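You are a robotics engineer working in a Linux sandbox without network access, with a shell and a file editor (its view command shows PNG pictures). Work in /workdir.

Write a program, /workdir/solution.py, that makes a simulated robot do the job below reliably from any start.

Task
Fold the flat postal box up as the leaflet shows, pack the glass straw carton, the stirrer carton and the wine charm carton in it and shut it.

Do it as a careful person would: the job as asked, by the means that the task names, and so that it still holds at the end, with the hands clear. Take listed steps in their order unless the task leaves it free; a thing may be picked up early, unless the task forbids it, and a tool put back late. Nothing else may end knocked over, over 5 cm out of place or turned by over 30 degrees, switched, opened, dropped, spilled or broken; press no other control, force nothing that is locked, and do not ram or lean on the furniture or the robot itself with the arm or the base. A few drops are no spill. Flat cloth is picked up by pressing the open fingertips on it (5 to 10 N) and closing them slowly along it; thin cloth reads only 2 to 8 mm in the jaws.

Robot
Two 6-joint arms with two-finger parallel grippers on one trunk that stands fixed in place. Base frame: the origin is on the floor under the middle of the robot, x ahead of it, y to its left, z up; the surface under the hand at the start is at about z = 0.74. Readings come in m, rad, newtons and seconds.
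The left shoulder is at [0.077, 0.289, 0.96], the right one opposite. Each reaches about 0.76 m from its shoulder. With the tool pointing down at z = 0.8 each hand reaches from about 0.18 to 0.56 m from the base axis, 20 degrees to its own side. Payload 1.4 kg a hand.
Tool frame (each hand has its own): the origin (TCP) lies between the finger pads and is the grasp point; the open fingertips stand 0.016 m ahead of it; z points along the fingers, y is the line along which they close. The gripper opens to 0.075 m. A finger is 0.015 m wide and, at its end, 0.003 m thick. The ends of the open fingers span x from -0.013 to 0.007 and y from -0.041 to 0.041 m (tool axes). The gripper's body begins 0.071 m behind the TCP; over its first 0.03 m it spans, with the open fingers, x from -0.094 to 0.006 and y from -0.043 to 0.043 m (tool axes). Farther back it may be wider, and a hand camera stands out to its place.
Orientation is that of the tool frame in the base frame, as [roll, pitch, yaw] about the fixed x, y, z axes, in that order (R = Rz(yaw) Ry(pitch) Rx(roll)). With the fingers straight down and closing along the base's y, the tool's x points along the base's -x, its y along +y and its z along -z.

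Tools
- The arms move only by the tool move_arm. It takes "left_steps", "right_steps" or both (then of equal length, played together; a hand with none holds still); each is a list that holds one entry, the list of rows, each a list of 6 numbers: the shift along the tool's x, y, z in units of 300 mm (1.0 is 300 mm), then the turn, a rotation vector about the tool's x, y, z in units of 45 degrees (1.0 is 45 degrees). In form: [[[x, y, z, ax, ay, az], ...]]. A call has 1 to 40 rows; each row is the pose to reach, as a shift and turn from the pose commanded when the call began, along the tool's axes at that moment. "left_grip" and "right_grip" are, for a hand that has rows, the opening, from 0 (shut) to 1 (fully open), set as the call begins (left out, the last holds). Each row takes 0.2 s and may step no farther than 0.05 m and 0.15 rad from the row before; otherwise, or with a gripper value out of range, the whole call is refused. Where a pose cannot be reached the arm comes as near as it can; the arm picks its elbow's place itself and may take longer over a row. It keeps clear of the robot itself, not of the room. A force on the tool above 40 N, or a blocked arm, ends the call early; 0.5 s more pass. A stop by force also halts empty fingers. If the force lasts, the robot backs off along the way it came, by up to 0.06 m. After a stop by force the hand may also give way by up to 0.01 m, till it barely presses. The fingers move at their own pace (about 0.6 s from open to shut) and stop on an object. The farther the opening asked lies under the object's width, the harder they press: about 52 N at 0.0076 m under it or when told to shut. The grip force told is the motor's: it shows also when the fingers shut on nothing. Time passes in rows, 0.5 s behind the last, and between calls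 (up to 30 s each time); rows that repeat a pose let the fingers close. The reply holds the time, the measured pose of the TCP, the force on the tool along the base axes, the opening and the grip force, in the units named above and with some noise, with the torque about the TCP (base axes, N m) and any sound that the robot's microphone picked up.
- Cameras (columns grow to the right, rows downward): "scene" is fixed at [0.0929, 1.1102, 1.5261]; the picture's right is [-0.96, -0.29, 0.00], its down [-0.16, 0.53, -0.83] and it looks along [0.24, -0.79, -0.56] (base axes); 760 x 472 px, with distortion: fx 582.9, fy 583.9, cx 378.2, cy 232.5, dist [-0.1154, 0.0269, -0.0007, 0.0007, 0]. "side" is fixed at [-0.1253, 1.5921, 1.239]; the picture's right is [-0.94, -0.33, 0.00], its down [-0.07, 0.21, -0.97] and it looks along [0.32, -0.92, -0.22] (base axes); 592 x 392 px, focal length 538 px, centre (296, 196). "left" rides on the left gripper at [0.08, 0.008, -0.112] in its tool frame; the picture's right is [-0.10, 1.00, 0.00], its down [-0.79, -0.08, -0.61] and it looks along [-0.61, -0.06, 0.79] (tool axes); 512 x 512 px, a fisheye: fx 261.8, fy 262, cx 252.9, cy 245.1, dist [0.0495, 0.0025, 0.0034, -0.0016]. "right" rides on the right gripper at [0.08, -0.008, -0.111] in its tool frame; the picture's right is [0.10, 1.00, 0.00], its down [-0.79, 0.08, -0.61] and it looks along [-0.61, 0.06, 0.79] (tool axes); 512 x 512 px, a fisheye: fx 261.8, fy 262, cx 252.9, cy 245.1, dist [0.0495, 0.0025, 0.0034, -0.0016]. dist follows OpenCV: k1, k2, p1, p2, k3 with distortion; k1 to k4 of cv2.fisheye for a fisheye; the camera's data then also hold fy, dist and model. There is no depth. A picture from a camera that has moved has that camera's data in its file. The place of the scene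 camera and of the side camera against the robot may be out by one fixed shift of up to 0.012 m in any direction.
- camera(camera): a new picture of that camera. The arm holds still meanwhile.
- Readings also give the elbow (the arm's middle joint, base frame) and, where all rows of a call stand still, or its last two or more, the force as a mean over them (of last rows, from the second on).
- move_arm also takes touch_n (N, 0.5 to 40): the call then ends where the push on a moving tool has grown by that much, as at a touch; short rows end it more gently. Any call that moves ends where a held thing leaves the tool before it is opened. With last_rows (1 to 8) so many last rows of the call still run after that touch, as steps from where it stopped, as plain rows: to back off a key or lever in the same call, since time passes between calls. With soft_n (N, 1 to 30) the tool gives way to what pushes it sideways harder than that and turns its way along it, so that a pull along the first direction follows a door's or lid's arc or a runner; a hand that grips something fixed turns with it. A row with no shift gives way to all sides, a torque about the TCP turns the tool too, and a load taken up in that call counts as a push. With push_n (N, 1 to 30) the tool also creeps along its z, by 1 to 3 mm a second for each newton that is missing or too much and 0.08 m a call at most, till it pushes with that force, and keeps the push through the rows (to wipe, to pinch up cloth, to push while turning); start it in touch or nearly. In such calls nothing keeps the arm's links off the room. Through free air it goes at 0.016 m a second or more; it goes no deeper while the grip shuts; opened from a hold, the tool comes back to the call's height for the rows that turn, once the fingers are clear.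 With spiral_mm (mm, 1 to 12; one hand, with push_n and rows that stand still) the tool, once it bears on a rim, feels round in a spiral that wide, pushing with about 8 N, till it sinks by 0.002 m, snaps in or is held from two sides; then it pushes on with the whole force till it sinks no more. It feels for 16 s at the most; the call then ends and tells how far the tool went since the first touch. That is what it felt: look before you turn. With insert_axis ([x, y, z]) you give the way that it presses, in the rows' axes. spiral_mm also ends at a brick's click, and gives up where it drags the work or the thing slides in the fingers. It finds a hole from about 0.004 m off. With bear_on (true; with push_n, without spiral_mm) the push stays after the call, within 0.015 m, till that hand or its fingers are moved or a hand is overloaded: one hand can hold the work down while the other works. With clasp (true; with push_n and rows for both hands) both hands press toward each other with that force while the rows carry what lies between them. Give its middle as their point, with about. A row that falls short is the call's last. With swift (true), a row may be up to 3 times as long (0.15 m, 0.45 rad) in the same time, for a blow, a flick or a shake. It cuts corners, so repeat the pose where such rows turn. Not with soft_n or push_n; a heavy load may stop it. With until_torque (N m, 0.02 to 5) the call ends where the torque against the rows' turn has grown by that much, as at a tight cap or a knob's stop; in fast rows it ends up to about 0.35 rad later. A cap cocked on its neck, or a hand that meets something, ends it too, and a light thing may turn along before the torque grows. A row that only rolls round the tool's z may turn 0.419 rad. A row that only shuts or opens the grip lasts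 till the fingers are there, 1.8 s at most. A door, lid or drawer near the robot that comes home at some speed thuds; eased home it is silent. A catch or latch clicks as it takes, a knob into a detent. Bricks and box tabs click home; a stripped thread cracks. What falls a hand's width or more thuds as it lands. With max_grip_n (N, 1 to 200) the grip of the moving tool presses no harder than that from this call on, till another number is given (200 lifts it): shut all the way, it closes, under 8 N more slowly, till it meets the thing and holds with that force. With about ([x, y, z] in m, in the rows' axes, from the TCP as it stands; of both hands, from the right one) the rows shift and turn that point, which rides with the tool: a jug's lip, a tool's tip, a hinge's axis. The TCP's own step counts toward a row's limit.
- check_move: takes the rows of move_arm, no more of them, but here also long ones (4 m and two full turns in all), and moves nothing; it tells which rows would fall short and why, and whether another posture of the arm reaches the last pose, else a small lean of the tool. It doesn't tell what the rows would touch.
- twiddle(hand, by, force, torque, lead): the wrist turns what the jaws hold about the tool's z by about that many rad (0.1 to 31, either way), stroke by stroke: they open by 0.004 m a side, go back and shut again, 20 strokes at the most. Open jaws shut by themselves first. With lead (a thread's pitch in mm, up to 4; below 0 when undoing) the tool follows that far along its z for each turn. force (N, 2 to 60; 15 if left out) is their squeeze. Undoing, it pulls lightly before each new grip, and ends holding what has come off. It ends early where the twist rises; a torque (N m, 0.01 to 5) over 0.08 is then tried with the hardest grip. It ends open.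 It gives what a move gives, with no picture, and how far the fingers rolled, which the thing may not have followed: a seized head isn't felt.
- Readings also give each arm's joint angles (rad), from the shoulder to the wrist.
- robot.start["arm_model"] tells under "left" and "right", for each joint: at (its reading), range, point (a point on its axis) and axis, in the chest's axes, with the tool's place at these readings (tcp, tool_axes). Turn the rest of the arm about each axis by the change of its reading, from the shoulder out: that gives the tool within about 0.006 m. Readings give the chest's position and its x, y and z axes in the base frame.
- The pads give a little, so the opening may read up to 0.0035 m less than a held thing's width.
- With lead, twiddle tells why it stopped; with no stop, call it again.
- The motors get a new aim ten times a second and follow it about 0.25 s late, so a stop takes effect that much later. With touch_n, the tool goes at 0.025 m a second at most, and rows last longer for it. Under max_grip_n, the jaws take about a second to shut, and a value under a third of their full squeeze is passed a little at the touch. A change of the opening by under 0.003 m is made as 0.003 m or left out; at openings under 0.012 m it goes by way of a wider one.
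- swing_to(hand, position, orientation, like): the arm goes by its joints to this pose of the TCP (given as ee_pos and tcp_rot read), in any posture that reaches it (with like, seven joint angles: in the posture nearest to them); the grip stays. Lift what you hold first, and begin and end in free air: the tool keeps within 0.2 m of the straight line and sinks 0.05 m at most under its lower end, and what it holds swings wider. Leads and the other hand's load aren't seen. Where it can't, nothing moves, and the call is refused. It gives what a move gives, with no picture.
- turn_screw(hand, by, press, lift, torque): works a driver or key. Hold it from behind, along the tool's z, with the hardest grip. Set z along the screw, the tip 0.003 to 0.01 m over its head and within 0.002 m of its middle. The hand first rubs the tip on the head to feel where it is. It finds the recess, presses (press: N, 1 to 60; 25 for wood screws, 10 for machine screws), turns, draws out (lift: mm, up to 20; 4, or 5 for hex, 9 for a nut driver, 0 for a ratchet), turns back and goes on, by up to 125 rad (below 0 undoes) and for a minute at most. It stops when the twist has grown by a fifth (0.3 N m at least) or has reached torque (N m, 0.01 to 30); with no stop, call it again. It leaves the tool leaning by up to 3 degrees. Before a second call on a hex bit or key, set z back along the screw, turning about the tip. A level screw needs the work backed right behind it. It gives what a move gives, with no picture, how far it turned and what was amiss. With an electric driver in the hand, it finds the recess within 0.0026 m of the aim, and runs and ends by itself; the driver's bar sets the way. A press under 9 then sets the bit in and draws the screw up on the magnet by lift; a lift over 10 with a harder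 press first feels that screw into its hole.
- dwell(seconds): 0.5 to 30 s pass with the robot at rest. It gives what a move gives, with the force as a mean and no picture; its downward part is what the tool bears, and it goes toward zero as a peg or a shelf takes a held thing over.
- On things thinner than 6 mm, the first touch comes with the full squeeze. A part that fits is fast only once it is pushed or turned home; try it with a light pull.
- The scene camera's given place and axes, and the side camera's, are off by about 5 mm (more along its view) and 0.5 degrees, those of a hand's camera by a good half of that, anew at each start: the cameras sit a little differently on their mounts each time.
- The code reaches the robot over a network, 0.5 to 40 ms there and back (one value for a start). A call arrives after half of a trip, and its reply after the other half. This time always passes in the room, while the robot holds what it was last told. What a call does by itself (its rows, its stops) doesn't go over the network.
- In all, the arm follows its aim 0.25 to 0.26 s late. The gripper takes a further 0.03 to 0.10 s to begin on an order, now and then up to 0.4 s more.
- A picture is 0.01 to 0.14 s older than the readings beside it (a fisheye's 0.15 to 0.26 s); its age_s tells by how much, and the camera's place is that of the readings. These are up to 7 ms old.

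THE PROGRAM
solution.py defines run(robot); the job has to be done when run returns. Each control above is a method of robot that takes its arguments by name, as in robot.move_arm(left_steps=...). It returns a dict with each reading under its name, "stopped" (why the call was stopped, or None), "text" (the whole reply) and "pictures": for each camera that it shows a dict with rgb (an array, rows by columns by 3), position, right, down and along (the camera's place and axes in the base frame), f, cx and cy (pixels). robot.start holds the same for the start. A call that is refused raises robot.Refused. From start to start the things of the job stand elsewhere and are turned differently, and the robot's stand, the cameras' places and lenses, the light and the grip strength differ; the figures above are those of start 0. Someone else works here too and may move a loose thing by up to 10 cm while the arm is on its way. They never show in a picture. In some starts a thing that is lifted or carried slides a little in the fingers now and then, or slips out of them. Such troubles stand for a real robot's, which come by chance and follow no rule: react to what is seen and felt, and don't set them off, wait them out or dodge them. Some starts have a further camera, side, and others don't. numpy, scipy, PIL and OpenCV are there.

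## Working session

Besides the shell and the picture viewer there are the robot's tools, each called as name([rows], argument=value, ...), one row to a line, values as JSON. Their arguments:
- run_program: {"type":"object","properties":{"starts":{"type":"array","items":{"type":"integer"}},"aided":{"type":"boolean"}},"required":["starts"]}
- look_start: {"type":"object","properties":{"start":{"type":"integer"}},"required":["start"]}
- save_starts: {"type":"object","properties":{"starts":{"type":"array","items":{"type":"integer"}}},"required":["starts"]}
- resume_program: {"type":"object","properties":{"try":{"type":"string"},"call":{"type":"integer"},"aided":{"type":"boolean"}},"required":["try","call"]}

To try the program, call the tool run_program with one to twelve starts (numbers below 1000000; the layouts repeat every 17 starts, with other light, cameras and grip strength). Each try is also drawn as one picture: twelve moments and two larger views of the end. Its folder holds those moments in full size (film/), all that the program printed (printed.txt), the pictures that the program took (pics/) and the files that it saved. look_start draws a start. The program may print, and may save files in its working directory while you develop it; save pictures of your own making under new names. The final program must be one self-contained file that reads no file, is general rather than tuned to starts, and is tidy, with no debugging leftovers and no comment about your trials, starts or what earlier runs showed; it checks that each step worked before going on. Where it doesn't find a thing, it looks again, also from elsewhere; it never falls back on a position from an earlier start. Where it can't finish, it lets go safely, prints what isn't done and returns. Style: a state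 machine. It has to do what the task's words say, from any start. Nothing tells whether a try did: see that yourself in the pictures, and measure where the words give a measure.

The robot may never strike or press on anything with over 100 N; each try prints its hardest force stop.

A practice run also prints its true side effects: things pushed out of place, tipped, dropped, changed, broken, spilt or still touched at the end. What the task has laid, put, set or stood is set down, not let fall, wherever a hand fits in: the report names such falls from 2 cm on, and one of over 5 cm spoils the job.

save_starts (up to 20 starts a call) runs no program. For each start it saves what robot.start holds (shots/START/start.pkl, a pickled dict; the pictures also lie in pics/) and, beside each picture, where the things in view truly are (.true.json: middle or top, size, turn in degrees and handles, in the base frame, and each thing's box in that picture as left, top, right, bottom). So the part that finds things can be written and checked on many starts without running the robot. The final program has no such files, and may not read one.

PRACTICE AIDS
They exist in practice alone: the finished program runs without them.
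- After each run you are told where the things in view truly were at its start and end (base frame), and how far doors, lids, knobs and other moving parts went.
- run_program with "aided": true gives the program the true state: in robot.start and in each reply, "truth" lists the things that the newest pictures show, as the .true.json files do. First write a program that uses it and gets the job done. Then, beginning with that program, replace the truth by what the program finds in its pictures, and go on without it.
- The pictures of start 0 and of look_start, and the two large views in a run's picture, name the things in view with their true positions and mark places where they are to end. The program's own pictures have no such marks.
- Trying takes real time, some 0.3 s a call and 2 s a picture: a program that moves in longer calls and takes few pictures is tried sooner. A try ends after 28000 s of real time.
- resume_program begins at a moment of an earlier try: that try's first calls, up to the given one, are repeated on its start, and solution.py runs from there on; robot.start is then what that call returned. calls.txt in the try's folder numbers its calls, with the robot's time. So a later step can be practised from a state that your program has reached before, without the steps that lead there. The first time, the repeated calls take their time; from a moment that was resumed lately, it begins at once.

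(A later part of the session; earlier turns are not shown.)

```bash
cd /workdir/dev; cat hw2.py plan.py
```

```text
import pickle,re
LOG=open('log.txt','w') if 'NOLOG' not in globals() else None
def log(*a): print(*a,file=LOG,flush=True)
np.set_printoptions(precision=4,suppress=True,linewidth=200)
TIP=np.array([0,0,0.015]); TABLE=0.74; UP=np.array([0,0,1.])
def meas(r,h): return pose(r[h+'_ee_pos'],from_rpy(r[h+'_tcp_rot']))
class Way:
    """the tool's point `at` stands at p with the axes R and pushes with F"""
    def __init__(s,p,R,F=(0,0,0),at=TIP,M=(0,0,0)):
        s.p,s.R,s.F,s.at,s.M=np.array(p,float),R,np.array(F,float),np.array(at,float),np.array(M,float)
    @property
    def T(s): return pose(s.p-s.R@s.at,s.R)
    def within(s,B): return Way(app(B,s.p),B[:3,:3]@s.R,B[:3,:3]@s.F,s.at,B[:3,:3]@s.M)
    def shifted(s,d,F=(0,0,0)): return Way(s.p+d,s.R,F,s.at)
def between(a,b,step,ang):
    pa=app(a.T,b.at); Ma=a.M+np.cross(a.p-pa,a.F); w=logrot(b.R@a.R.T)
    ramp=1. if np.linalg.norm(a.F)<1.5 and np.linalg.norm(b.F)<4.5 else 2.5
    n=int(np.ceil(max(1,np.linalg.norm(b.p-pa)/step,np.linalg.norm(b.T[:3,3]-a.T[:3,3])/0.03,np.linalg.norm(w)/ang,np.linalg.norm(b.F-a.F)/ramp)-1e-6))
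    return [Way(pa+(b.p-pa)*t,rotvec(w*t)@a.R,a.F+(b.F-a.F)*t,b.at,Ma+(b.M-Ma)*t) for t in np.arange(1,n+1)/n]
class Halt(Exception): pass
class Bot:
    def __init__(s,robot,cal):
        s.calls=0; s.adrift=set(SIDE); s.ang={}; s.robot=robot; s.r=robot.start; s.rec=[]; s.x={h:np.array(cal[h]) for h in SIDE}; s.truth=s.r.get('truth')
        s.cmd={h:meas(s.r,h) for h in SIDE}; s.sense={h:np.zeros(6) for h in SIDE}; s.tau={h:np.zeros(6) for h in SIDE}
        s.q={h:s.read(h) for h in SIDE}; s.way={h:Way(app(s.T(h),TIP),s.T(h)[:3,:3]) for h in SIDE}; s.grip={h:1. for h in SIDE}
    def read(s,h): return ik(h,meas(s.r,h))[0]
    def T(s,h): return real_pose(h,s.x[h],bent(h,s.read(h),s.sense[h],s.tau[h]))
    def at(s,h): return app(s.T(h),s.way[h].at)
    def push(s,h):
        q=s.read(h); tau=STIFF*(ik(h,s.cmd[h])[0]-q-DRAG*s.sense[h]); J=jac(h,q); T=meas(s.r,h)
        Jp=J[:3]+np.cross(J[3:].T,T[:3,:3]@s.way[h].at).T; w=1/(STIFF*DRAG)
        return np.linalg.lstsq(Jp.T*w[:,None],tau*w,rcond=None)[0]
    def note(s,r,tag=''):
        s.r=r; s.truth=r.get('truth') or s.truth
        s.calls+=1; s.rec.append(dict(tag=tag,call=s.calls,tau=dict(s.tau),way={h:vars(w) for h,w in s.way.items()},grip=dict(s.grip),ang=dict(s.ang),cmd=dict(s.cmd),q=dict(s.q),sense=dict(s.sense),r={k:v for k,v in r.items() if k!='pictures'}))
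    def save(s): pickle.dump(s.rec,open('rec.pkl','wb'))
    def command(s,h,w):
        q=joints_for(h,s.x[h],w.T); tau=jac(h,q).T@np.r_[w.F,np.cross(w.R@w.at,w.F)+w.M]
        q=q-FLEX*(weight_torque(h,q)-tau)
        s.sense[h]=np.clip(s.sense[h]+(q-s.q[h])/0.002,-1,1); s.q[h]=q; s.tau[h]=tau; s.way[h]=w
        return links(h,q+(DRAG+PLAY)*s.sense[h]+tau/STIFF)[4]
    def swing(s,h,w):
        T=s.command(h,w); s.cmd[h]=T
        s.note(s.robot.swing_to(hand=h,position=list(T[:3,3]),orientation=list(rpy(T[:3,:3])),like=s.r[h+'_joint angles']),'swing'); s.adrift.discard(h)
    def move(s,paths,grips={},step=0.025,ang=0.1,tag='',carry=False,**kw):
        cmds={}
        for h,ws in paths.items():
            ws=[s.way[h]]+(ws if isinstance(ws,list) else [ws]); cmds[h]=[]; last=s.cmd[h]
            for w in [w for a,b in zip(ws,ws[1:]) for w in between(a,b,step,ang)]:
                T=s.command(h,w); D=inv(last)@T; v=logrot(D[:3,:3]); n=int(max(np.linalg.norm(D[:3,3])/0.048,np.linalg.norm(v)/0.145))+1
                cmds[h]+=[last@pose(D[:3,3]*t,rotvec(v*t)) for t in np.arange(1,n+1)/n]; last=T
        n=max(map(len,cmds.values())); cmds={h:c+[c[-1]]*(n-len(c)) for h,c in cmds.items()}; grips=dict(grips)
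        while n:
            a={}; held=dict(s.cmd)
            for h,c in cmds.items():
                I=inv(s.cmd[h]); s.cmd[h]=c[:40][-1]
                a[h+'_steps']=[[np.r_[D[:3,3]/0.3,logrot(D[:3,:3])/(np.pi/4)].tolist() for D in (I@T for T in c[:40])]]
                if h in grips: a[h+'_grip']=s.grip[h]=grips.pop(h)
            r=s.robot.move_arm(**a,**kw); s.note(r,tag); done=40
            why=r['stopped'] or [f'{k}: {r[k]}' for k in r if 'reach' in k]
            if why: s.adrift=set(SIDE)
            if why and not r['stopped']:
                log('(',str(why)[-110:],')')
                if all(float(d)<0.02 and float(t)<0.12 for d,t in re.findall(r'short by ([\d.]+) m and ([\d.]+) rad',str(why))): why=None
            if 'left the tool' in str(why) and not carry:
                done=min(int(re.search(r'row (\d+)',why)[1]),n)-1; log('(slip stop)'); rest={}
                for h in SIDE:
                    c=cmds[h][done:] if h in cmds else [held[h]]*(n-done); s.cmd[h]=meas(r,h); D=inv(s.cmd[h])@c[0]
                    rest[h]=[s.cmd[h]@pose(D[:3,3]*t,rotvec(logrot(D[:3,:3])*t)) for t in (0.25,0.5,0.75)]+c
                cmds=rest; n+=3-done; continue
            if why:
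                for h in SIDE:
                    if 'now the measured' in str(why): s.resync(h)
                raise Halt(f'{tag} {why}')
            cmds={h:c[40:] for h,c in cmds.items()}; n=max(n-40,0)
    def resync(s,h):
        s.cmd[h]=meas(s.r,h); s.tau[h]=np.zeros(6); T=s.T(h); s.way[h]=Way(app(T,TIP),T[:3,:3]); s.q[h]=s.read(h)
    def let_go(s,h,opening=1.,**kw):
        r=s.robot.move_arm(**{h+'_steps':[[[0.]*6]*3],h+'_grip':opening},**kw); s.note(r,'open'); s.grip[h]=opening
    def wait(s,t): s.note(s.robot.dwell(seconds=t),'dwell')
    def pic(s,c,name=None):
        r=s.robot.camera(camera=c); s.calls+=1; p=r['pictures'][c]; s.truth=r.get('truth')
        if name: pickle.dump(dict(p=p,truth=s.truth,r={k:v for k,v in s.r.items() if k!='pictures'},cmd=s.cmd,sense=s.sense,tau=s.tau,x=s.x),open(name+'.pkl','wb'))
        return p
SHORT={'front wall':'F','wall top':'T','inner wall':'I','left side':'L','right side':'R','left front ear':'lf','right front ear':'rf','left back ear':'lb','right back ear':'rb','back wall':'B','lid':'D','left lid wing':'lw','right lid wing':'rw','lid flap':'P'}
def true_angles(truth): return {SHORT[t['name'][16:]]:t['now'] for t in truth or [] if 'now' in t and t['name'][16:] in SHORT}
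def angles(truth):
    d=true_angles(truth); return ' '.join(f'{k}={d[k]:.0f}' for k in globals().get('SHOW',SHORT.values()) if k in d and abs(d[k])>0.6)
def true_box(truth):
    T={t['name']:t for t in truth}; b=T['flat postal box']; P=[(0,0)];Q=[b['centre'][:2]]
    for n,p in {'left side':(0,0.1015),'right side':(0,-0.1015),'front wall':(-0.0766,0),'back wall':(0.0766,0)}.items():
        if 'flat postal box '+n in T: P.append(p);Q.append(T['flat postal box '+n]['pivot'][:2])
    P=np.array(P)@[1,1j];Q=np.array(Q)@[1,1j]; a=np.radians(b['yaw']+90)
    if len(P)>3: a=np.angle(((Q-Q.mean())*np.conj(P-P.mean())).sum())
    c=Q.mean()-np.exp(1j*a)*P.mean()
    return pose([c.real,c.imag,TABLE],rz(np.degrees(a)))
def report(b,B,tag,hs=('left',)):
    r=b.r; o=f'{tag} t={r["time"]:.0f}'; ii=lambda v:' '.join(f'{x:.0f}' for x in v)
    for h in hs:
        o+=f' | {h[0]} ({ii(app(inv(B),b.at(h))*1e3)}) e({ii((b.at(h)-b.way[h].p)@B[:3,:3]*1e3)}) F({ii(b.push(h)@B[:3,:3])}) g{r[h+"_opening"]*1e3:.0f}'
    bx=[t for t in b.truth or [] if t['name']=='flat postal box']
    if bx: o+=f' | box {ii(app(inv(B),bx[0]["centre"])*1e3)} {(bx[0]["yaw"]+90-np.degrees(np.arctan2(B[1,0],B[0,0]))+180)%360-180:.0f} {bx[0].get("tilt")}'
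    o+=' '+angles(b.truth)
    for k in r:
        if 'sound' in k or 'hear' in k: o+=f' {k}:{r[k]}'
    log(o)
def run(robot):
    p=np.array(robot.start['left_ee_pos']); st=globals().get('START') or min({'0':0.3169,'13':0.2718,'9':0.2532}.items(),key=lambda kv:abs(kv[1]-p[0]))[0]
    b=Bot(robot,{h:CAL[st,h] for h in SIDE})
    if 'RESUME' in globals():
        import glob
        R=pickle.load(open(glob.glob(f'/workdir/runs/{RESUME[0]:03d}_*/rec.pkl')[0],'rb')); k=[k for k in R if k['call']<=RESUME[1]][-1]; b.calls=RESUME[1]
        b.cmd,b.q,b.sense,b.tau,b.grip,b.ang=(k[n] for n in ('cmd','q','sense','tau','grip','ang')); b.way={h:Way(**w) for h,w in k['way'].items()}; b.truth=b.truth or k['r']['truth']
    try: experiment(b)
    except Halt as e: log("HALT",e)
    except Exception:
        import traceback; log(traceback.format_exc()[-700:])
    finally: b.save(); log('calls',b.calls)
# ---- choosing how the hands stand for a fold
OTHER={'left':'right','right':'left'}
_z=np.r_[np.linspace(0.0145,-0.005,20),np.linspace(-0.007,-0.055,21)]
SHUT_FINGERS=np.array([(x,s*np.interp(-z,[-0.015,0,0.02,0.04,0.057],[0.003,0.0048,0.010,0.017,0.024]),z) for z in _z
                       for x in (0.0065,np.interp(-z,[-0.015,0.04],[-0.005,-0.05])) for s in (1,-1)])
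TIP=np.array([0,0,0.015])
def hinge(name,ang):
    """point on the crease, and the panel's outward direction, inward normal and crease axis"""
    _,pt,ax,_=PANELS[name]; T=panel_poses(ang)[name]; a=np.array([*ax,0.])
    return app(T,[*pt,CARD/2]),T[:3,:3]@np.cross(UP,a),T[:3,2],T[:3,:3]@a
def against(name,ang,spot,R,force=0.):
    """the shut fingers touch the outer face of a panel, their tip behind `spot` of the blank"""
    T=panel_poses(ang)[name]; X=(SHUT_FINGERS-TIP)@R.T; Y=X@T[:3,:3]+[*spot,0]; outline=np.array(PANELS[name][3])
    on=((Y[:,:2]>=outline.min(0))&(Y[:,:2]<=outline.max(0))).all(1)
    tip=app(T,[*spot,-Y[on,2].max()]); tip[2]=max(tip[2],-X[:,2].min())
    return Way(tip,R,T[:3,2]*force)
def grab(R,inward):
    """how well the fingertips meet the edge of card that lies flat: 1 is best, below 0 they ride over it"""
    X=(SHUT_FINGERS-TIP)@R.T; z=X[:,2]-X[:,2].min(); far=X@inward; lead=far[z<0.0035].max()
    first=z[(far>lead-0.0003)&(z<0.0035)].min(); hang=far[z<0.02].max()-lead
    return 1-first/0.0012-max(hang-0.002,0)/0.004
def bite(R,inward):
    """how far the fingertips get under an edge that stands a centimetre above the table"""
    X=(SHUT_FINGERS-TIP)@R.T; z=X[:,2]-X[:,2].min(); far=X@inward
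    return far[z<0.004].max()-far[(z>0.009)&(z<0.02)].max()
def leans(azimuth,turns=(0,-25,25,-50,50),tilts=(32,42)):
    return [(lean(azimuth+t,k,r),-abs(t)/250) for t,k,r in product(turns,tilts,range(-135,181,45))]
def sweep_leans(azimuth):
    inward=rz(azimuth)[:,0]
    return [(R,m+min(bite(R,inward),0.003)*120) for R,m in leans(azimuth,(0,-30,30,-60,60),(8,20,32,42)) if bite(R,inward)>-0.002]
def edge_leans(azimuth):
    """ways to hold the shut fingers against an edge that is pushed toward `azimuth`"""
    inward=rz(azimuth)[:,0]; out=[]
    for side,tilt,roll in product((0,-15,15,-28,28,-40,40),(0,4,8),range(-165,181,15)):
        R=rz(azimuth)@ry(-tilt)@rx(side)@rz(roll)@DOWN; g=grab(R,inward)
        if g>0.3: out.append((R,0.6*g-abs(side)/150))
    return out
def stances(world,options,touch,enough=10):
    """the best few of the options (merit, hand, steps) that leave room"""
    out=[]
    for merit,h,steps,*key in sorted(options,key=lambda o:-o[0]):
        if sum(c.room>0.012 and c.hand==h for c in out)>=enough*2: continue
        c=Stance(world,h,steps(),merit,touch); c.key=key and key[0]
        if c.room>0.003: out.append(c)
    return out
class Stance:
    """one way for a hand to do a step: its path, the room that it leaves and how good it is otherwise"""
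    def __init__(s,world,h,steps,merit=0.,touch=()):
        s.hand,s.merit,s.ways,s.balls,s.room=h,merit,[],[],1.
        s.angles=[]
        for way,opening,ang in steps:
            s.angles.append(ang); w=way.within(world.B); q,m=ik(h,w.T); s.ways.append(w); s.room=min(s.room,m*0.1)
            if s.room<0: return
            P=balls(h,q,opening); s.balls.append(P); g=gaps(P,world.panels(ang)+world.things)
            g[:FINGERS]=gaps(P[:FINGERS],world.panels(ang,touch)+world.things)+0.008
            if np.linalg.norm(w.F)>6:
                q=q+jac(h,q).T@np.r_[w.F,np.cross(w.R@w.at,w.F)]/STIFF; s.balls.append(balls(h,q,opening))
                s.room=min(s.room,0.1*min((q-LIM[:,0]).min(),(LIM[:,1]-q).min()))
            s.room=min(s.room,g.min(),gaps(P,SLAB).min()-0.015,(P[:,2]-RADII)[FINGERS:].min()-TABLE)
    def score(s,room=1.): return min(s.room,room,0.02)*50+s.merit-(5 if min(s.room,room)<0.003 else 0)
def strength(h,w,direction=-UP):
    """the push that the soft joints give before the command runs too far ahead of the hand"""
    J=jac(h,ik(h,w.T)[0])[:3]
    return 0.1/np.linalg.norm(J@(J.T@direction/STIFF))
def holders(world,h,spots,states,force):
    out=[]; yaw=heading(world.B); shoulder=np.array([0.06,0.3*SIDE[h]])
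    for (u,v),merit in spots:
        x,y=app(world.B,[u,v,0])[:2]-shoulder; radial=np.degrees(np.arctan2(y,x))-yaw
        for turn,tilt,roll in [(0,0,r) for r in (0,-60,60)]+[(t,k,r) for t in (-90,-45,0,45,90) for k in (18,35) for r in (0,-t or 90)]:
            way=Way([u,v,0.001],lean(radial+turn,tilt,roll))
            c=Stance(world,h,[(way,0,a) for a in states],merit-tilt/200-abs(roll+turn)/600,touch=world.lying())
            if c.room>0:
                w=c.ways[0]; f=min(force,strength(h,w)); c.merit+=2*(f/force-1); c.force=f; q=ik(h,w.T)[0]
                c.balls=[c.balls[0],balls(h,q+jac(h,q)[:3].T@(-UP*f)/STIFF,0)]; out.append(c)
    return out
def best(cands): return max(cands,key=Stance.score)
def best_pair(workers,holders_of,line=None):
    top,pick=-99,None; cache={}
    ranked=sorted(workers,key=Stance.score,reverse=True)
    for w in [c for h in SIDE for c in [c for c in ranked if c.hand==h][:12]]:
        h=OTHER[w.hand]
        if h not in cache: cache[h]=sorted(holders_of(h),key=Stance.score,reverse=True)
        for c in cache[h]:
            if w.score()+c.score()<=top: break
            off=0 if line is None else abs((w.ways[3].p-c.ways[0].p)@line)
            if w.score()+c.score()-off*60<=top: continue
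            room=min(apart(P,Q) for P in w.balls for Q in c.balls)-0.02; sc=w.score()+c.score(room)-off*60
            if sc>top: top,pick,c.spare=sc,(w,c),room
    return pick,top
def heading(B): return np.degrees(np.arctan2(B[1,0],B[0,0]))
class World:
    def __init__(s,B,ang={},things=()): s.B,s.ang,s.things,s.cache=B,dict(ang),list(things),{}
    def panels(s,ang={},skip=()):
        ang={**s.ang,**ang}; key=(s.B.tobytes(),tuple(ang.items()),tuple(skip))
        if key not in s.cache:
            if len(s.cache)>500: s.cache.clear()
            s.cache[key]=panel_blocks(s.B,ang,skip)
        return s.cache[key]
    def lying(s): return [n for n,T in panel_poses(s.ang).items() if T[2,2]>0.997]

FAMILY={'L':('L','lf','lb'),'R':('R','rf','rb'),'I':('F','T','I'),'lw':('lw',),'rw':('rw',),'P':('P',),'D':('B','D','P')}
# the middle of the free edge, how far the hand may stand aside of it, the force that folds the panel there, the middle of the panel that is held down
EDGE={'L':((0,0.1548),0.05,4.2,(0,0)),'R':((0,-0.1548),0.05,4.2,(0,0)),'lw':((0.218,0.142),0.018,6.,(0.218,0)),'rw':((0.218,-0.142),0.018,6.,(0.218,0)),'P':((0.318,0),0.045,7.,(0.195,0))}
def spots_for(name):
    e,aside,force,m=EDGE[name]; _,out,_,axis=hinge(name,{}); out,axis=out[:2],axis[:2]
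    deep=(-0.015,0,0.015) if name=='P' else (-0.02,0,0.03)
    return [e+axis*aside*k for k in (0,-1,1)],[(m+axis*aside*k+out*d,3*d) for k in (0,-1,1) for d in deep],force
LIFT=(0,3,6,9,12,16,20,25,30,36)
def side_spots(name):
    s=1 if name=='L' else -1
    return [((u,s*v),3*v-abs(u)*1.5) for u in (-0.11,-0.05,0,0.05,0.11) for v in (-0.04,-0.01,0.02)]
def pad_leans(inward):
    """ways to set one pad of the open jaws against an edge that lies flat: axes, the pad's lowest point, merit"""
    az=np.degrees(np.arctan2(inward[1],inward[0])); out=[]
    for side,turn,roll in product((0,-10,10,-20,20,-30,30),(0,-12,12),(90,-90)):
        R=rz(az+turn)@ry(-4)@rx(side)@rz(roll)@DOWN; y=-np.sign(R[:,1]@inward)*0.0375
        x=0.001 if side==0 else min((-0.005,0.007),key=lambda x:R[2,0]*x)
        out.append((R,np.array([x,y,0.015]),-abs(side)/40-abs(turn)/40))
    return out
LID=[{'B':0.68*a,'D':min(0.4*a,11+0.1*a)} for a in (0,2,4,7,10,14,19,25,32,40,50,60,72,84,96,108)]
def edge_lifts(world,name):
    """raise a panel that lies flat by the friction of a pad that pushes on its edge"""
    out=hinge(name,{})[1]; push=15.
    if name=='I':
        spots=[(-0.188,v) for v in (0,-0.02,0.02)]; stages=[({'F':a,'T':min(a*0.7,11),'I':min(a*0.62,10)},min(a*0.2,2.)) for a in (0,1.2,2.5,5,8,12,17,23,30)]
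        holds=[((u,v),-abs(v)*3-u) for u in (-0.04,0,0.04) for v in (-0.02,0,0.02)]; push=10.
    elif name=='D':
        spots=[(0.2745,v) for v in (0,-0.04,0.04)]; stages=[(a,min(a['B']*0.12,1.5)) for a in LID]
        holds=[((u,v),-abs(v)*3+u) for u in (-0.03,-0.01,0.01,0.03) for v in (-0.04,0,0.04)]; push=5.
    else:
        spots,holds,force=spots_for(name); stages=[({name:a},force*min(a/12.7,1)) for a in (0,4,8,13,18,24,31,39)]
    def steps(spot,R,at):
        way=lambda ang,F:Way(app(panel_poses(ang)[name],[*spot,0]),R,F,at); first=way({},(0,0,0))
        yield first.shifted(out*0.014+UP*0.05),0.075,{}
        yield first.shifted(out*0.014+UP*0.002),0.075,{}
        for ang,force in stages:
            _,d,n,_=hinge(name,ang); yield way(ang,n*force-d*push*np.interp(d[2],[0.6,0.9],[1,0.3])),0.075,ang
    options=[(m-0.1*(k>0),h,partial(steps,p,R,at)) for R,at,m in pad_leans(-out) for h in SIDE for k,p in enumerate(spots)]
    return best_pair(stances(world,options,FAMILY[name]+('floor','D')),lambda h:holders(world,h,holds,[{},stages[-1][0]],min(21,2*push)),world.B[:3,:3]@hinge(name,{})[3])
def behind(name,ang,spot,R,force):
    """the shut fingers touch a rising panel from outside, their tips 12 mm below its free edge"""
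    T=panel_poses(ang)[name]; _,d,n,_=hinge(name,ang); out=hinge(name,{})[1]
    if d@out<0: return against(name,ang,np.array(spot)-out[:2]*0.012,R,force)
    edge=app(T,[*spot,0]); X=(SHUT_FINGERS-TIP)@R.T; z=max(edge[2]-0.012,0)-X[:,2].min(); below=edge[2]-z-X[:,2]
    need=np.where(below>=0,-below*(d@out)/max(d[2],0.05)-X@out,-1); k=need.argmax()
    return Way(edge+out*need[k]+UP*(z-edge[2])+X[k],R,n*force-d*np.interp(d[2],[0.35,0.8],[5,0]),TIP+R.T@X[k])
def fold_steps(name,spot,R,rest,stages):
    """get behind the free edge of a panel that rests at the angles `rest`, and push it through the stages"""
    out=hinge(name,{})[1]; total=lambda ang:sum(ang.values())
    first=behind(name,rest,spot,R,0); back=(out if total(rest)<90 else -hinge(name,rest)[2])*0.015
    yield first.shifted(back+UP*0.05),0,{}
    yield first.shifted(back),0,{}
    yield first,0,{}
    for ang,force in stages:
        if total(ang)>total(rest)+5: yield behind(name,ang,spot,R,force*min((total(ang)-total(rest))/14,1)),0,ang
def sweeps(world,name):
    rest={name:world.ang.get(name,0)}; spots,holds,force=spots_for(name); _,out,_,axis=hinge(name,{})
    stages=[({name:a},force) for a in (20,30,42,55,68,82,96,110,124,136)]
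    if name in 'LR': stages+=[({name:143},11),({name:149},20)]; holds=side_spots(name)
    else:
        stages+=[({name:a},force) for a in (148,160,171)]
        holds=[(np.array(EDGE[name][3])+axis[:2]*a-out[:2]*d,-3*d) for a in (-0.06,-0.03,0,0.03) for d in ((0,0.02) if name=='P' else (0,0.02,0.045))]
    options=[(m-0.1*(k>0),h,partial(fold_steps,name,p,R,rest,stages)) for R,m in sweep_leans(np.degrees(np.arctan2(-out[1],-out[0]))) for h in SIDE for k,p in enumerate(spots)]
    return best_pair(stances(world,options,FAMILY[name]+('D',)),lambda h:holders(world,h,holds,[{},stages[-1][0]],16))
def lid_shuts(world):
    rest={k:world.ang[k] for k in 'BD'}
    stages=[({'B':b,'D':d},2.) for b,d in ((62,18),(72,22),(80,27),(84,36),(85,46),(85,56),(85,64),(85,71),(86,76),(87,81),(88,85),(89,89))]
    options=[(m-abs(v)*3,h,partial(fold_steps,'D',(0.262,v),R,rest,stages)) for R,m in leans(180,(0,-30,30,-60,60),(8,20,32,42)) for h in SIDE for v in (0,-0.04,0.04)]
    return best_pair(stances(world,options,('D','P')),lambda h:rim_holders(world,h,[{'B':85,'D':30}],10))
def rim_holders(world,h,states,force):
    out=[]
    for v,az,tilt,roll in product((-0.06,0,0.06),(-90,-45,0,45,90),(20,35),(0,90,180,270)):
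        R=rz(az)@ry(-tilt)@rz(roll-az)@DOWN
        c=Stance(world,h,[(Way([-0.0725,v,0.057],R),0,a) for a in states],-tilt/200-abs(v)*3,('F','T','I','lf','rf')); c.force=force
        if c.room>0: out.append(c)
    return out
def ear_turns(world,name):
    """pinch an ear from above and turn it in about its crease"""
    side=PANELS[name][0]; s=1 if side=='L' else -1; f=-1 if name[1]=='f' else 1; rest=world.ang.get(name,0)
    def steps(reach,slant,flip,start,top):
        way=lambda lean,a:pinch(name,{side:lean,name:a},(f*(0.0732+reach),s*0.141),s*f*(90+slant),flip)
        first,last=way(world.ang[side],start),way(90.5,top*0.6); first.R=way(90.5,start).R
        yield first.shifted(-first.R[:,2]*0.038),0.045,{}
        yield first,0.045,{}
        for a in np.linspace(start,top,8): yield way(90.5,a),0.003,{side:90,name:a}
        yield last,0.026,{side:90,name:top*0.6}
        yield last.shifted(-last.R[:,2]*0.038),0.026,{side:90,name:top*0.6}
    options=[(-abs(slant)/100-abs(reach-0.038)*10+(top-135)/40-lag/100,h,partial(steps,reach,slant,flip,rest+lag,top))
             for h in SIDE for top in (135,120,95,70) if top>rest+60 or top==135 for lag in (0,18) for reach in (0.038,0.046) for slant in (0,-15,15,-30,30) for flip in (1,-1)]
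    spots=[((u,v),-abs(v)-abs(u)) for u in (-0.165,-0.105,-0.05,0,0.05,0.105,0.17) for v in (-0.065,0,0.065)]
    return best_pair(stances(world,options,(name,)),lambda h:holders(world,h,spots,[{},{name:130}],8))
ROLL=[(12,4,3),(22,8,7),(32,10,9),(44,10,9),(56,9,8),(68,8,7),(80,8,7),(90,12,10)]
# the inner fingertip's place from the front crease, the tool's tilt, the opening, the hinges T and I, the push down and the push on the front wall
DIE=[(0.024,0.091,22,0.066,28,12,0),(0.036,0.080,22,0.066,47,12,0),(0.043,0.068,22,0.066,66,12,0),(0.046,0.056,22,0.060,80,14,0),
     (0.0455,0.046,17,0.051,86,22,3),(0.0435,0.035,11,0.047,88,36,7),(0.041,0.023,5,0.043,90,46,9),(0.0385,0.012,0,0.04,90,52,9)]
def front_rolls(world):
    """sweep the front wall up with shut fingers, then roll the inner wall over it between the opened jaws"""
    rest={k:world.ang.get(k,0) for k in 'FTI'}; crease=np.array([-0.0766,0,CARD/2])
    def steps(v,roll,side):
        axes=lambda tilt:ry(-tilt)@rx(side)@rz(roll)@DOWN
        yield from fold_steps('I',(-0.188,v),axes(26),rest,[(dict(zip('FTI',a)),3.2) for a in ROLL])
        for u,z,tilt,opening,top,inner,back in DIE:
            R=axes(tilt); ang={'F':90,'T':top,'I':inner}; p=crease+[u,v,z]
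            at=TIP+[0,np.sign(R[0,1])*opening/2,0]; outer=p-R@(at-TIP)*2; back=np.array([back,0.,0])
            yield Way(p,R,hinge('I',ang)[2]*6.5+back,at,np.cross(outer-p,back)),opening,ang
    options=[(-abs(v)*6-abs(side)/100,h,partial(steps,v,roll,side)) for h in SIDE for v in (0,-0.025,0.025) for roll in (90,-90) for side in (0,-15,15,-30,30)]
    spots=[((u,v),-abs(v)*3-u*3) for u in (0.03,0.055) for v in (-0.05,-0.025,0,0.025,0.05)]
    return best_pair(stances(world,options,('F','T','I','lf','rf','floor')),lambda h:holders(world,h,spots,[{},{'F':90,'T':45,'I':45}],15))
def pinch(name,ang,spot,slant,flip):
    """the jaws hold a panel by its faces; the fingers point at its crease, turned by `slant` in its plane"""
    _,d,n,_=hinge(name,ang); z=rotvec(n*np.radians(slant))@-d
    return Way(app(panel_poses(ang)[name],[*spot,CARD/2]),frame(z,np.cross(n*flip,z)),at=np.zeros(3))
def blend(B0,B1,t):
    turn=(heading(B1)-heading(B0)+180)%360-180
    return pose(B0[:3,3]+(B1[:3,3]-B0[:3,3])*t,rz(heading(B0)+turn*t))
def slides(world,goal,walls):
    """take the box by a wall and slide it to the goal"""
    out=[]
    for name,h,u,slant,flip in product(walls,SIDE,(0,-0.03,0.03),(0,-25,25),(1,-1)):
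        w=wall_grip(name,u,slant,flip) if name=='F' else pinch(name,world.ang,(u,0.138 if name=='L' else -0.138),slant,flip)
        back=-w.R[:,2]*0.05; touch=('F','T','I','lf','rf') if name=='F' else (name,)
        a=Stance(world,h,[(w.shifted(back),0.035,{}),(w,0.035,{})],-abs(u)*3-abs(slant)/100,touch)
        for t in np.linspace(0,1,9)[1:]:
            if a.room<0: break
            c=Stance(World(blend(world.B,goal,t),world.ang,world.things),h,[(w,0.003,{})]+[(w.shifted(back),0.035,{})]*int(t==1),0,touch)
            a.room=min(a.room,c.room); a.ways+=c.ways
        out.append(a)
    return best(out)
def top_presses(world,h,others):
    """a fingertip on the top of the front wall, clear of the hand that holds the wall shut"""
    out=[]
    for v,az,tilt,roll in product((-0.075,-0.05,0.05,0.075),range(0,360,45),(0,20,35),(0,90,180,270)):
        R=rz(az)@ry(-tilt)@rz(roll-az)@DOWN
        if tilt==0 and az: continue
        c=Stance(world,h,[(Way([-0.0725,v,0.058],R),0,{'F':90,'T':90,'I':90})],-tilt/100-abs(v)*3-0.3*(roll%180>0),('F','T','I','lf','rf'))
        if c.room>0: c.room=min(c.room,min(apart(c.balls[0],Q) for Q in others)-0.02); out.append(c)
    return best(out)
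SHUT={'F':90,'T':85,'I':95,'L':89,'R':89,'lf':90,'rf':90,'lb':80,'rb':80}
def wall_grip(wall,along,slant,flip):
    """the jaws on a wall of the box"""
    if wall=='F': return pinch('F',SHUT,(-0.112,along),slant,flip).shifted(np.array([0.0033,0,0]))
    return pinch(wall,SHUT,(along,0.138 if wall=='L' else -0.138),slant,flip)
def wall_holders(world,h,states,walls='FLR'):
    out=[]
    for wall,along,slant,flip in product(walls,(0,-0.04,0.04),(0,-20,20,-40,40),(1,-1)):
        w=wall_grip(wall,along,slant,flip)
        c=Stance(world,h,[(w.shifted(-w.R[:,2]*0.05),0.04,{}),(w,0.04,{})]+[(w,0.008,a) for a in states],-abs(slant)/150-abs(along)*3-0.2*(wall!='F'),('F','T','I','lf','rf') if wall=='F' else (wall,))
        if c.room>0: c.balls=c.balls[-1:]; c.force=0; out.append(c)
    return out
def tipped(B,angle):
    p=np.array([0.0766,0,CARD/2]); R=ry(angle)
    return B@pose(p-R@p,R)
def tips(world):
    """take the box by its front wall and tip it over on its back wall"""
    out=[]
    for h,v,slant,flip in product(SIDE,(0,-0.04,0.04),(0,-20,20,-40,40),(1,-1)):
        w=wall_grip('F',v,slant,flip); touch=('F','T','I','lf','rf')
        a=Stance(world,h,[(w.shifted(-w.R[:,2]*0.05),0.04,{}),(w,0.04,{})],-abs(v)*3-abs(slant)/150,touch); a.top=0
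        for angle in range(15,91,15):
            c=Stance(World(tipped(world.B,angle),{**world.ang,'B':angle},world.things),h,[(w,0.008,{})],0,touch)
            if min(a.room,c.room)<0.008: break
            a.ways+=c.ways; a.top=angle; a.merit+=0.4
        out.append(a)
    return best(out)
def wing_turns(world,name):
    """pinch a wing of the lid by its front end and turn it in about its crease"""
    s=1 if name=='lw' else -1; rest=world.ang.get(name,0)
    def steps(lid,slant,flip,start,top):
        way=lambda b,a:pinch(name,{'B':b,'D':0,name:a},(0.254,s*0.128),-s*(90-slant),flip)
        first=pinch(name,{**world.ang,name:start},(0.254,s*0.128),-s*(90-slant),flip); last=way(lid,top*0.6); done={'B':lid,'D':0,name:top*0.6}
        yield first.shifted(-first.R[:,2]*0.04),0.045,{}
        yield first,0.045,{}
        for a in np.linspace(start,top,8): yield way(lid,a),0.003,{'B':lid,'D':0,'P':-25,name:a}
        yield last,0.026,done
        yield last.shifted(-last.R[:,2]*0.04),0.026,done
    options=[(-abs(slant-20)/100+(top-152)/40-lag/100,h,partial(steps,lid,slant,flip,rest+lag,top))
             for h in SIDE for lid in (35,50,65,85) for top in (152,120,90) if top>rest+70 or top==152 for lag in (0,18) for slant in (0,15,30) for flip in (1,-1)]
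    return best_pair(stances(world,options,(name,'P','D')),lambda h:wall_holders(world,h,[{'B':88}]))
def flap_turns(world):
    """pinch the flap and turn it in about its crease while the lid leans back"""
    rest=world.ang.get('P',0)
    def steps(v,slant,flip,lid,top):
        way=lambda ang:pinch('P',ang,(0.311,v),slant,flip); first=way(world.ang); b=world.ang['B']
        yield first.shifted(-first.R[:,2]*0.04),0.04,{}
        yield first,0.04,{}
        for t in np.linspace(0,1,8):
            ang={'B':b+(lid-b)*t,'D':0,'P':rest+(top-rest)*t}; yield way(ang),0.003,ang
    options=[(-abs(slant)/100+(top-150)/40+lid/200,h,partial(steps,v,slant,flip,lid,top))
             for h in SIDE for lid in (5,20,40,55) for top in (150,135,120) for v in (0,) for slant in (0,-25,25,-50,50) for flip in (1,-1)]
    return best_pair(stances(world,options,('P',)),lambda h:wall_holders(world,h,[{'B':60}]))
```

```bash
cd /workdir/dev; cat ops.py e1.py
```

```text
PARK={h:Way([0.33,0.08+0.3*s,0.97],DOWN) for h,s in SIDE.items()}
class Job:
    def __init__(s,b): s.b=b; s.world=World(np.eye(4)); s.seen={}; s.rng=np.random.default_rng(0); s.world.ang=b.ang
    def look(s):
        T={t['name']:t for t in s.b.truth}; s.seen.update(T); w=s.world
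        if 'flat postal box' in T: w.B=true_box(s.b.truth)
        w.ang.update(true_angles(s.b.truth)); w.things=[]
        for n,t in s.seen.items():
            if 'carton' in n and 'size' in t or 'tray' in n:
                h=np.array(t['size'])/2; w.things.append(block(pose(t['centre'],rz(t['yaw'])),-h,h))
    def arm_balls(s,h):
        b=s.b; return [balls(h,ik(h,T)[0],b.r[h+'_opening']) for T in (b.way[h].T,b.cmd[h])]
    def route(s,h,goal,opening):
        others=s.arm_balls(OTHER[h]); blocks=s.world.panels()+s.world.things; start=s.b.way[h]
        def room(q):
            P=balls(h,q,opening)
            return min(gaps(P,blocks).min(),gaps(P,SLAB).min()-0.01,(P[:,2]-RADII).min()-TABLE,min(apart(P,Q) for Q in others)-0.015),P[0]
        q0,q1=ik(h,start.T)[0],ik(h,goal.T)[0]; ends=[room(q0),room(q1)]
        def path(via):
            qs=[q0]+via+[q1]; out=[]
            for a,c in zip(qs,qs[1:]):
                n=int(np.abs((c-a)*[1.5,1.5,1.3,1,1,0.6]).max()/0.07)+1; out+=[a+(c-a)*t for t in np.arange(1,n+1)/n]
            for q in out[len(out)//2::3]+out:
                r,p=room(q)
                if r<min(0.022,*(e+0.2*np.linalg.norm(p-k) for e,k in ends))-0.003: return None
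            return [Way(app(T,goal.at),T[:3,:3],at=goal.at) for T in (links(h,q)[4] for q in out)]
        def raised(w,d):
            q,m=ik(h,w.shifted(np.array(d)).T); return np.clip(q,LIM[:,0]+0.08,LIM[:,1]-0.08)
        park=ik(h,PARK[h].T)[0]
        tries=[[]]+[v for z in (0.05,0.11,0.18) for a,c in [(raised(start,UP*z),raised(goal,UP*z))] for v in ([a],[c],[a,c],[a,park,c])]
        for k in range(150):
            jog=lambda:s.rng.normal([0,0.04*SIDE[h],0.1],0.06)
            via=tries[k] if k<len(tries) else [raised(start,jog())]+[park]*(k%2)+[raised(goal,jog())]
            ways=path(via)
            if ways: return ways
        raise Halt(f'no free way for the {h} arm {ends}')
    def travel(s,h,goal,grip=None,**kw):
        b=s.b; opening=max(b.r[h+'_opening'],0.075*(grip or 0)) if grip!=0 else 0
        if grip==0 and b.grip[h]!=0: b.let_go(h,0.)
        b.move({h:s.route(h,goal,opening)},{} if grip is None else {h:grip},step=0.04,ang=0.14,**kw)
        if h in b.adrift: t=b.r['time']; b.swing(h,goal); log('(sync',h,f"{b.r['time']-t:.1f}s)")
    def park(s,h): s.travel(h,PARK[h])
    def press(s,h,w,force,grip=0):
        s.travel(h,w.shifted(UP*0.06),grip); s.b.move({h:[w.shifted(UP*0.012),w.shifted(UP*0.005),w.shifted(UP*0.001),w.shifted(0,-UP*3),w.shifted(0,-UP*force)]})
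    def lift(s,h,z=0.06):
        w=s.b.way[h]; s.b.move({h:[w.shifted(0),w.shifted(0),w.shifted(UP*z)]})
    def begin(s,pair,tag,grip=0):
        (c,k),top=pair; b=s.b; h=c.hand; B=s.world.B
        log(tag,h,f'score {top:.1f} rooms {c.room*1e3:.0f} {k.room*1e3:.0f} {k.spare*1e3:.0f} F {k.force:.0f} z',c.ways[0].R[:,2]@B[:3,:3],'hold',app(inv(B),k.ways[0].p))
        s.park(h)
        if k.force: s.press(k.hand,k.ways[0],k.force)
        else: s.take(k)
        s.travel(h,c.ways[0],grip)
        return c,k
    def arc(s,name,angles,radial):
        """for each stage, the directions in which the hand makes up for its give, and by how much at most"""
        R=s.world.B[:3,:3]; return [[(R@n,0.025),(R@d,radial)] for _,d,n,_ in (hinge(name,a) for a in angles)]
    def raise_edge(s,name):
        b=s.b; c,k=s.begin(edge_lifts(s.world,name),'lift '+name,1); h=c.hand; B=s.world.B; out=B[:3,:3]@hinge(name,{})[1]; edge=c.ways[2]; push=-edge.F@out
        b.move({k.hand:k.ways[0].shifted(0,-UP*k.force+out*push*0.4)}); s.watch=FAMILY[name][:3 if name in 'ID' else 1]; near=c.ways[1]
        def seat(push):
            down=-UP*min(6,push*0.6)
            b.move({h:[near,near.shifted(-UP*0.002,-UP*2),edge.shifted(0,-UP*3-out*min(push,6)),edge.shifted(0,down-out*min(push,7)),edge.shifted(0,down-out*push)]},step=0.005)
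            off=b.at(h)-edge.p; s.trace+=f' seat {off@out*1e3:.1f} {off[2]*1e3:.1f} {s.now(1)}:'
            return edge.shifted(np.clip(off,-0.005,0.005)) if off@out>-0.012 else None
        for attempt in range(4):
            s.trace=''; w=name!='D' and seat(8)
            if w:
                z0=b.at(h)[2]
                for up in np.arange(-2.5,7,0.9):
                    b.move({h:w.shifted(UP*0.002,UP*up-out*8)}); rise=b.at(h)[2]-z0; s.trace+=f' {rise*1e3:.1f}={s.now(1)}'
                    if rise>(0.006 if name=='I' else 0.002): break
                b.move({h:[w.shifted(UP*rise,UP*(up-1)),w.shifted(UP*(rise+0.001)+out*0.012)]},step=0.004); s.trace+=' | '+s.now(1)
            w=seat(push); held=w and s.follow(h,[x.shifted(w.p-edge.p,x.F) for x in c.ways[3:]],s.arc(name,c.angles[3:],0),step=0.004,slip=0.012)
            if name=='D' and held: b.wait(3); b.move({h:[x.shifted(0) for x in c.ways[-2:-5:-1]]}); away=b.way[h].shifted(out*0.025)
            else: away=Way(b.at(h)+out*0.015+UP*0.004,edge.R,at=edge.at)
            b.way[h]=b.way[h].shifted(0); b.move({h:away}); log(s.trace,'|',s.now())
            if held: break
            b.move({h:near.shifted(UP*0.012)})
        b.move({h:b.way[h].shifted(UP*0.04)}); s.lift(k.hand); s.look(); log('->',angles(b.truth),'call',b.calls)
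    def now(s,d=0): return "/".join(f"{true_angles(s.b.truth).get(n,np.nan):.{d}f}" for n in s.watch)
    def sweep(s,name):
        b=s.b; c,k=s.begin(sweeps(s.world,name),name); h=c.hand; B=s.world.B; s.trace=''; s.watch=[name]; last=c.ways[-1]; crease,_,_,axis=hinge(name,{})
        b.move({h:c.ways[1:3]},step=0.008); s.follow(h,c.ways[3:-2 if name in 'LR' else None],s.arc(name,c.angles[3:],0.008)); log(s.trace); o=''
        def angle(p): d=app(inv(B),p)-crease; return np.degrees(np.arctan2(d[2],d@hinge(name,{})[1]))%360
        t0=b.r['time']; force=0.9
        if name in 'LR': b.move({h:c.ways[-2]},step=0.008)
        else: b.wait(6)
        while name in 'LR' and b.r['time']<t0+11:
            b.move({h:Way(last.p,last.R,last.F*force)}); short=angle(last.p)+3-angle(b.at(h)); o+=f' {short:.0f}/{force:.1f}/{true_angles(b.truth).get(name,0):.0f}'
            force=np.clip(force+0.04*short,0.3,1.25)
        log(o); n=5 if name in 'LR' else 7
        b.move({h:[x.shifted(0) for x in c.ways[-2:-n-1:-1]]+[c.ways[-n].shifted(UP*0.06)]}); s.lift(k.hand); s.look(); log('->',angles(b.truth),'call',b.calls)
    def shut(s):
        b=s.b; c,k=s.begin(lid_shuts(s.world),'shut'); h=c.hand; B=s.world.B; s.trace=''; s.watch=['B','D','lw','rw','P']
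        b.move({h:c.ways[1:3]},step=0.008); s.follow(h,c.ways[3:-7],s.arc('D',c.angles[3:],0.008)); log(s.trace,'call',b.calls); s.trace=''
        w=b.way[k.hand]; b.move({k.hand:[w.shifted(0),w.shifted(UP*0.01),w.shifted(UP*0.02-B[:3,0]*0.07)]})
        for w,a in zip(c.ways[-7:],s.arc('D',c.angles[-7:],0.008)): s.follow(h,[w],[a]); report(b,B,' ',(h,))
        log('call',b.calls); b.move({h:w.shifted(0,-UP*12)}); b.wait(3); report(b,B,'pressed',(h,)); b.pic('scene','a'); s.lift(h); b.wait(5); report(b,B,'free',(h,)); b.pic('scene','b')
    def arrange(s,plan,poses,walls='LR',least=0.):
        for p in [None]+poses:
            B=s.world.B if p is None else pose([*p[:2],TABLE],rz(p[2]))
            if plan(World(B,s.world.ang,s.world.things))[1]>least and (p is None or slides(s.world,B,walls).room>0.005): break
        else: raise Halt('no pose')
        if p: s.slide(B,walls)
    def slide(s,goal,walls):
        b=s.b; c=slides(s.world,goal,walls); h=c.hand; log('slide',h,f'{c.score():.1f} {c.room*1e3:.0f}')
        s.park(OTHER[h]); s.travel(h,c.ways[0],0.45); b.move({h:c.ways[1]},step=0.012); b.let_go(h,0.)
        b.move({h:[w.shifted(UP*0.003) for w in c.ways[2:-1]]+[c.ways[-2]]},step=0.015,ang=0.08); b.let_go(h,0.45); b.move({h:c.ways[-1]}); s.look()
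        report(b,goal,'slid',(h,)); log('call',b.calls)
    def turn_ear(s,name):
        b=s.b; c,k=s.begin(ear_turns(s.world,name),name,0.6); h=c.hand; B=s.world.B; o=''
        b.move({h:c.ways[1]},step=0.012); b.let_go(h,0.)
        for w in c.ways[2:10]:
            b.move({h:w}); A=true_angles(b.truth); o+=f' {A.get(name,0):.0f}/{A.get(PANELS[name][0],0):.0f}'
        log(o); b.wait(8); report(b,B,'held',SIDE)
        b.move({h:c.ways[10]}); b.let_go(h,0.35); b.move({h:c.ways[11]},step=0.015); s.lift(k.hand); s.look(); log('->',angles(b.truth),'call',b.calls)
    def follow(s,h,ways,axes,grips=None,step=0.008,slip=1.):
        """go through the ways, making up for the give of the arm along the axes"""
        b=s.b; ahead=np.zeros(len(axes[0]))
        for i,w in enumerate(ways):
            D,most=map(np.array,zip(*axes[i]))
            for k in range(5):
                ahead=np.clip(ahead,-most,most)
                b.move({h:Way(w.p+ahead@D,w.R,w.F,w.at,w.M)},{h:grips[i]} if grips and k==0 else {},step=step); e=D@(b.at(h)-w.p)
                s.trace+=f' {"." if k else ""}{s.now()}({e[0]*1e3:.0f},{e[1]*1e3:.0f};{ahead[0]*1e3:.0f})'
                if e[1]<-slip: return False
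                ahead-=0.7*e
                if np.linalg.norm(e[most>0.01])<0.004+0.001*k: break
        return True
    def roll_front(s):
        b=s.b; c,k=s.begin(front_rolls(s.world),'front'); h=c.hand; B=s.world.B; n=len(DIE)
        for w in c.ways[1:-n]: b.move({h:w},step=0.008); report(b,B,' ',(h,))
        log('call',b.calls)
        s.follow(h,c.ways[-n:],[[(UP,0.025),(B[:3,0],0 if d[6] else 0.025),(B[:3,1],0.008)] for d in DIE],[d[3]/0.075 for d in DIE],0.005)
        log('call',b.calls)
        return c,k
    def take(s,c):
        s.travel(c.hand,c.ways[0],0.55); s.b.move({c.hand:c.ways[1]},step=0.012); s.b.let_go(c.hand,0.)
    def leave(s,c):
        s.b.let_go(c.hand,0.55); s.b.move({c.hand:c.ways[0]})
    def tip(s):
        b=s.b; c=tips(s.world); h=c.hand; B=s.world.B; log('tip',h,c.top,c.room); s.park(OTHER[h]); s.take(c)
        for w in c.ways[2:]: b.move({h:w.shifted(0,-UP*3)},step=0.015); report(b,B,' ',(h,))
        b.wait(6); b.move({h:c.ways[-2:0:-1]},step=0.015); s.leave(c); s.look(); report(b,B,'->',(h,)); log('call',b.calls)
    def turn_wing(s,name):
        b=s.b; c,k=s.begin(wing_turns(s.world,name),name,0.6); h=c.hand; B=s.world.B; o=''
        b.move({h:c.ways[1]},step=0.012); b.let_go(h,0.)
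        for w in c.ways[2:10]:
            b.move({h:w}); A=true_angles(b.truth); o+=' '+'/'.join(f'{A.get(n,0):.0f}' for n in (name,'B','D','P'))
        log(o); b.wait(8); report(b,B,'held',SIDE)
        b.move({h:c.ways[10]}); b.let_go(h,0.35); b.move({h:c.ways[11]},step=0.015); s.leave(k); s.look(); log('->',angles(b.truth),'call',b.calls)
    def turn_flap(s):
        b=s.b; c,k=s.begin(flap_turns(s.world),'P',0.55); h=c.hand; B=s.world.B; o=''
        b.move({h:c.ways[1]},step=0.012); b.let_go(h,0.)
        for w in c.ways[2:10]:
            b.move({h:w}); A=true_angles(b.truth); o+=' '+'/'.join(f'{A.get(n,0):.0f}' for n in ('B','D','P'))
        log(o); b.wait(8); report(b,B,'held',SIDE); log('call',b.calls); return c,k
START='0'; RESUME=(44,333); SHOW=('T','B','D','lw','rw','P')
def experiment(b):
    j=Job(b); j.look(); w=j.world; w.ang['rf']=90
    for n in ('lw','rw'):
        j.raise_edge(n)
        if w.ang[n]<6: return
        j.sweep(n)
    j.slide(pose([0.44,0.10,TABLE],rz(100)),'LR')
    j.raise_edge('D')
    if w.ang['B']>20: j.shut()
```

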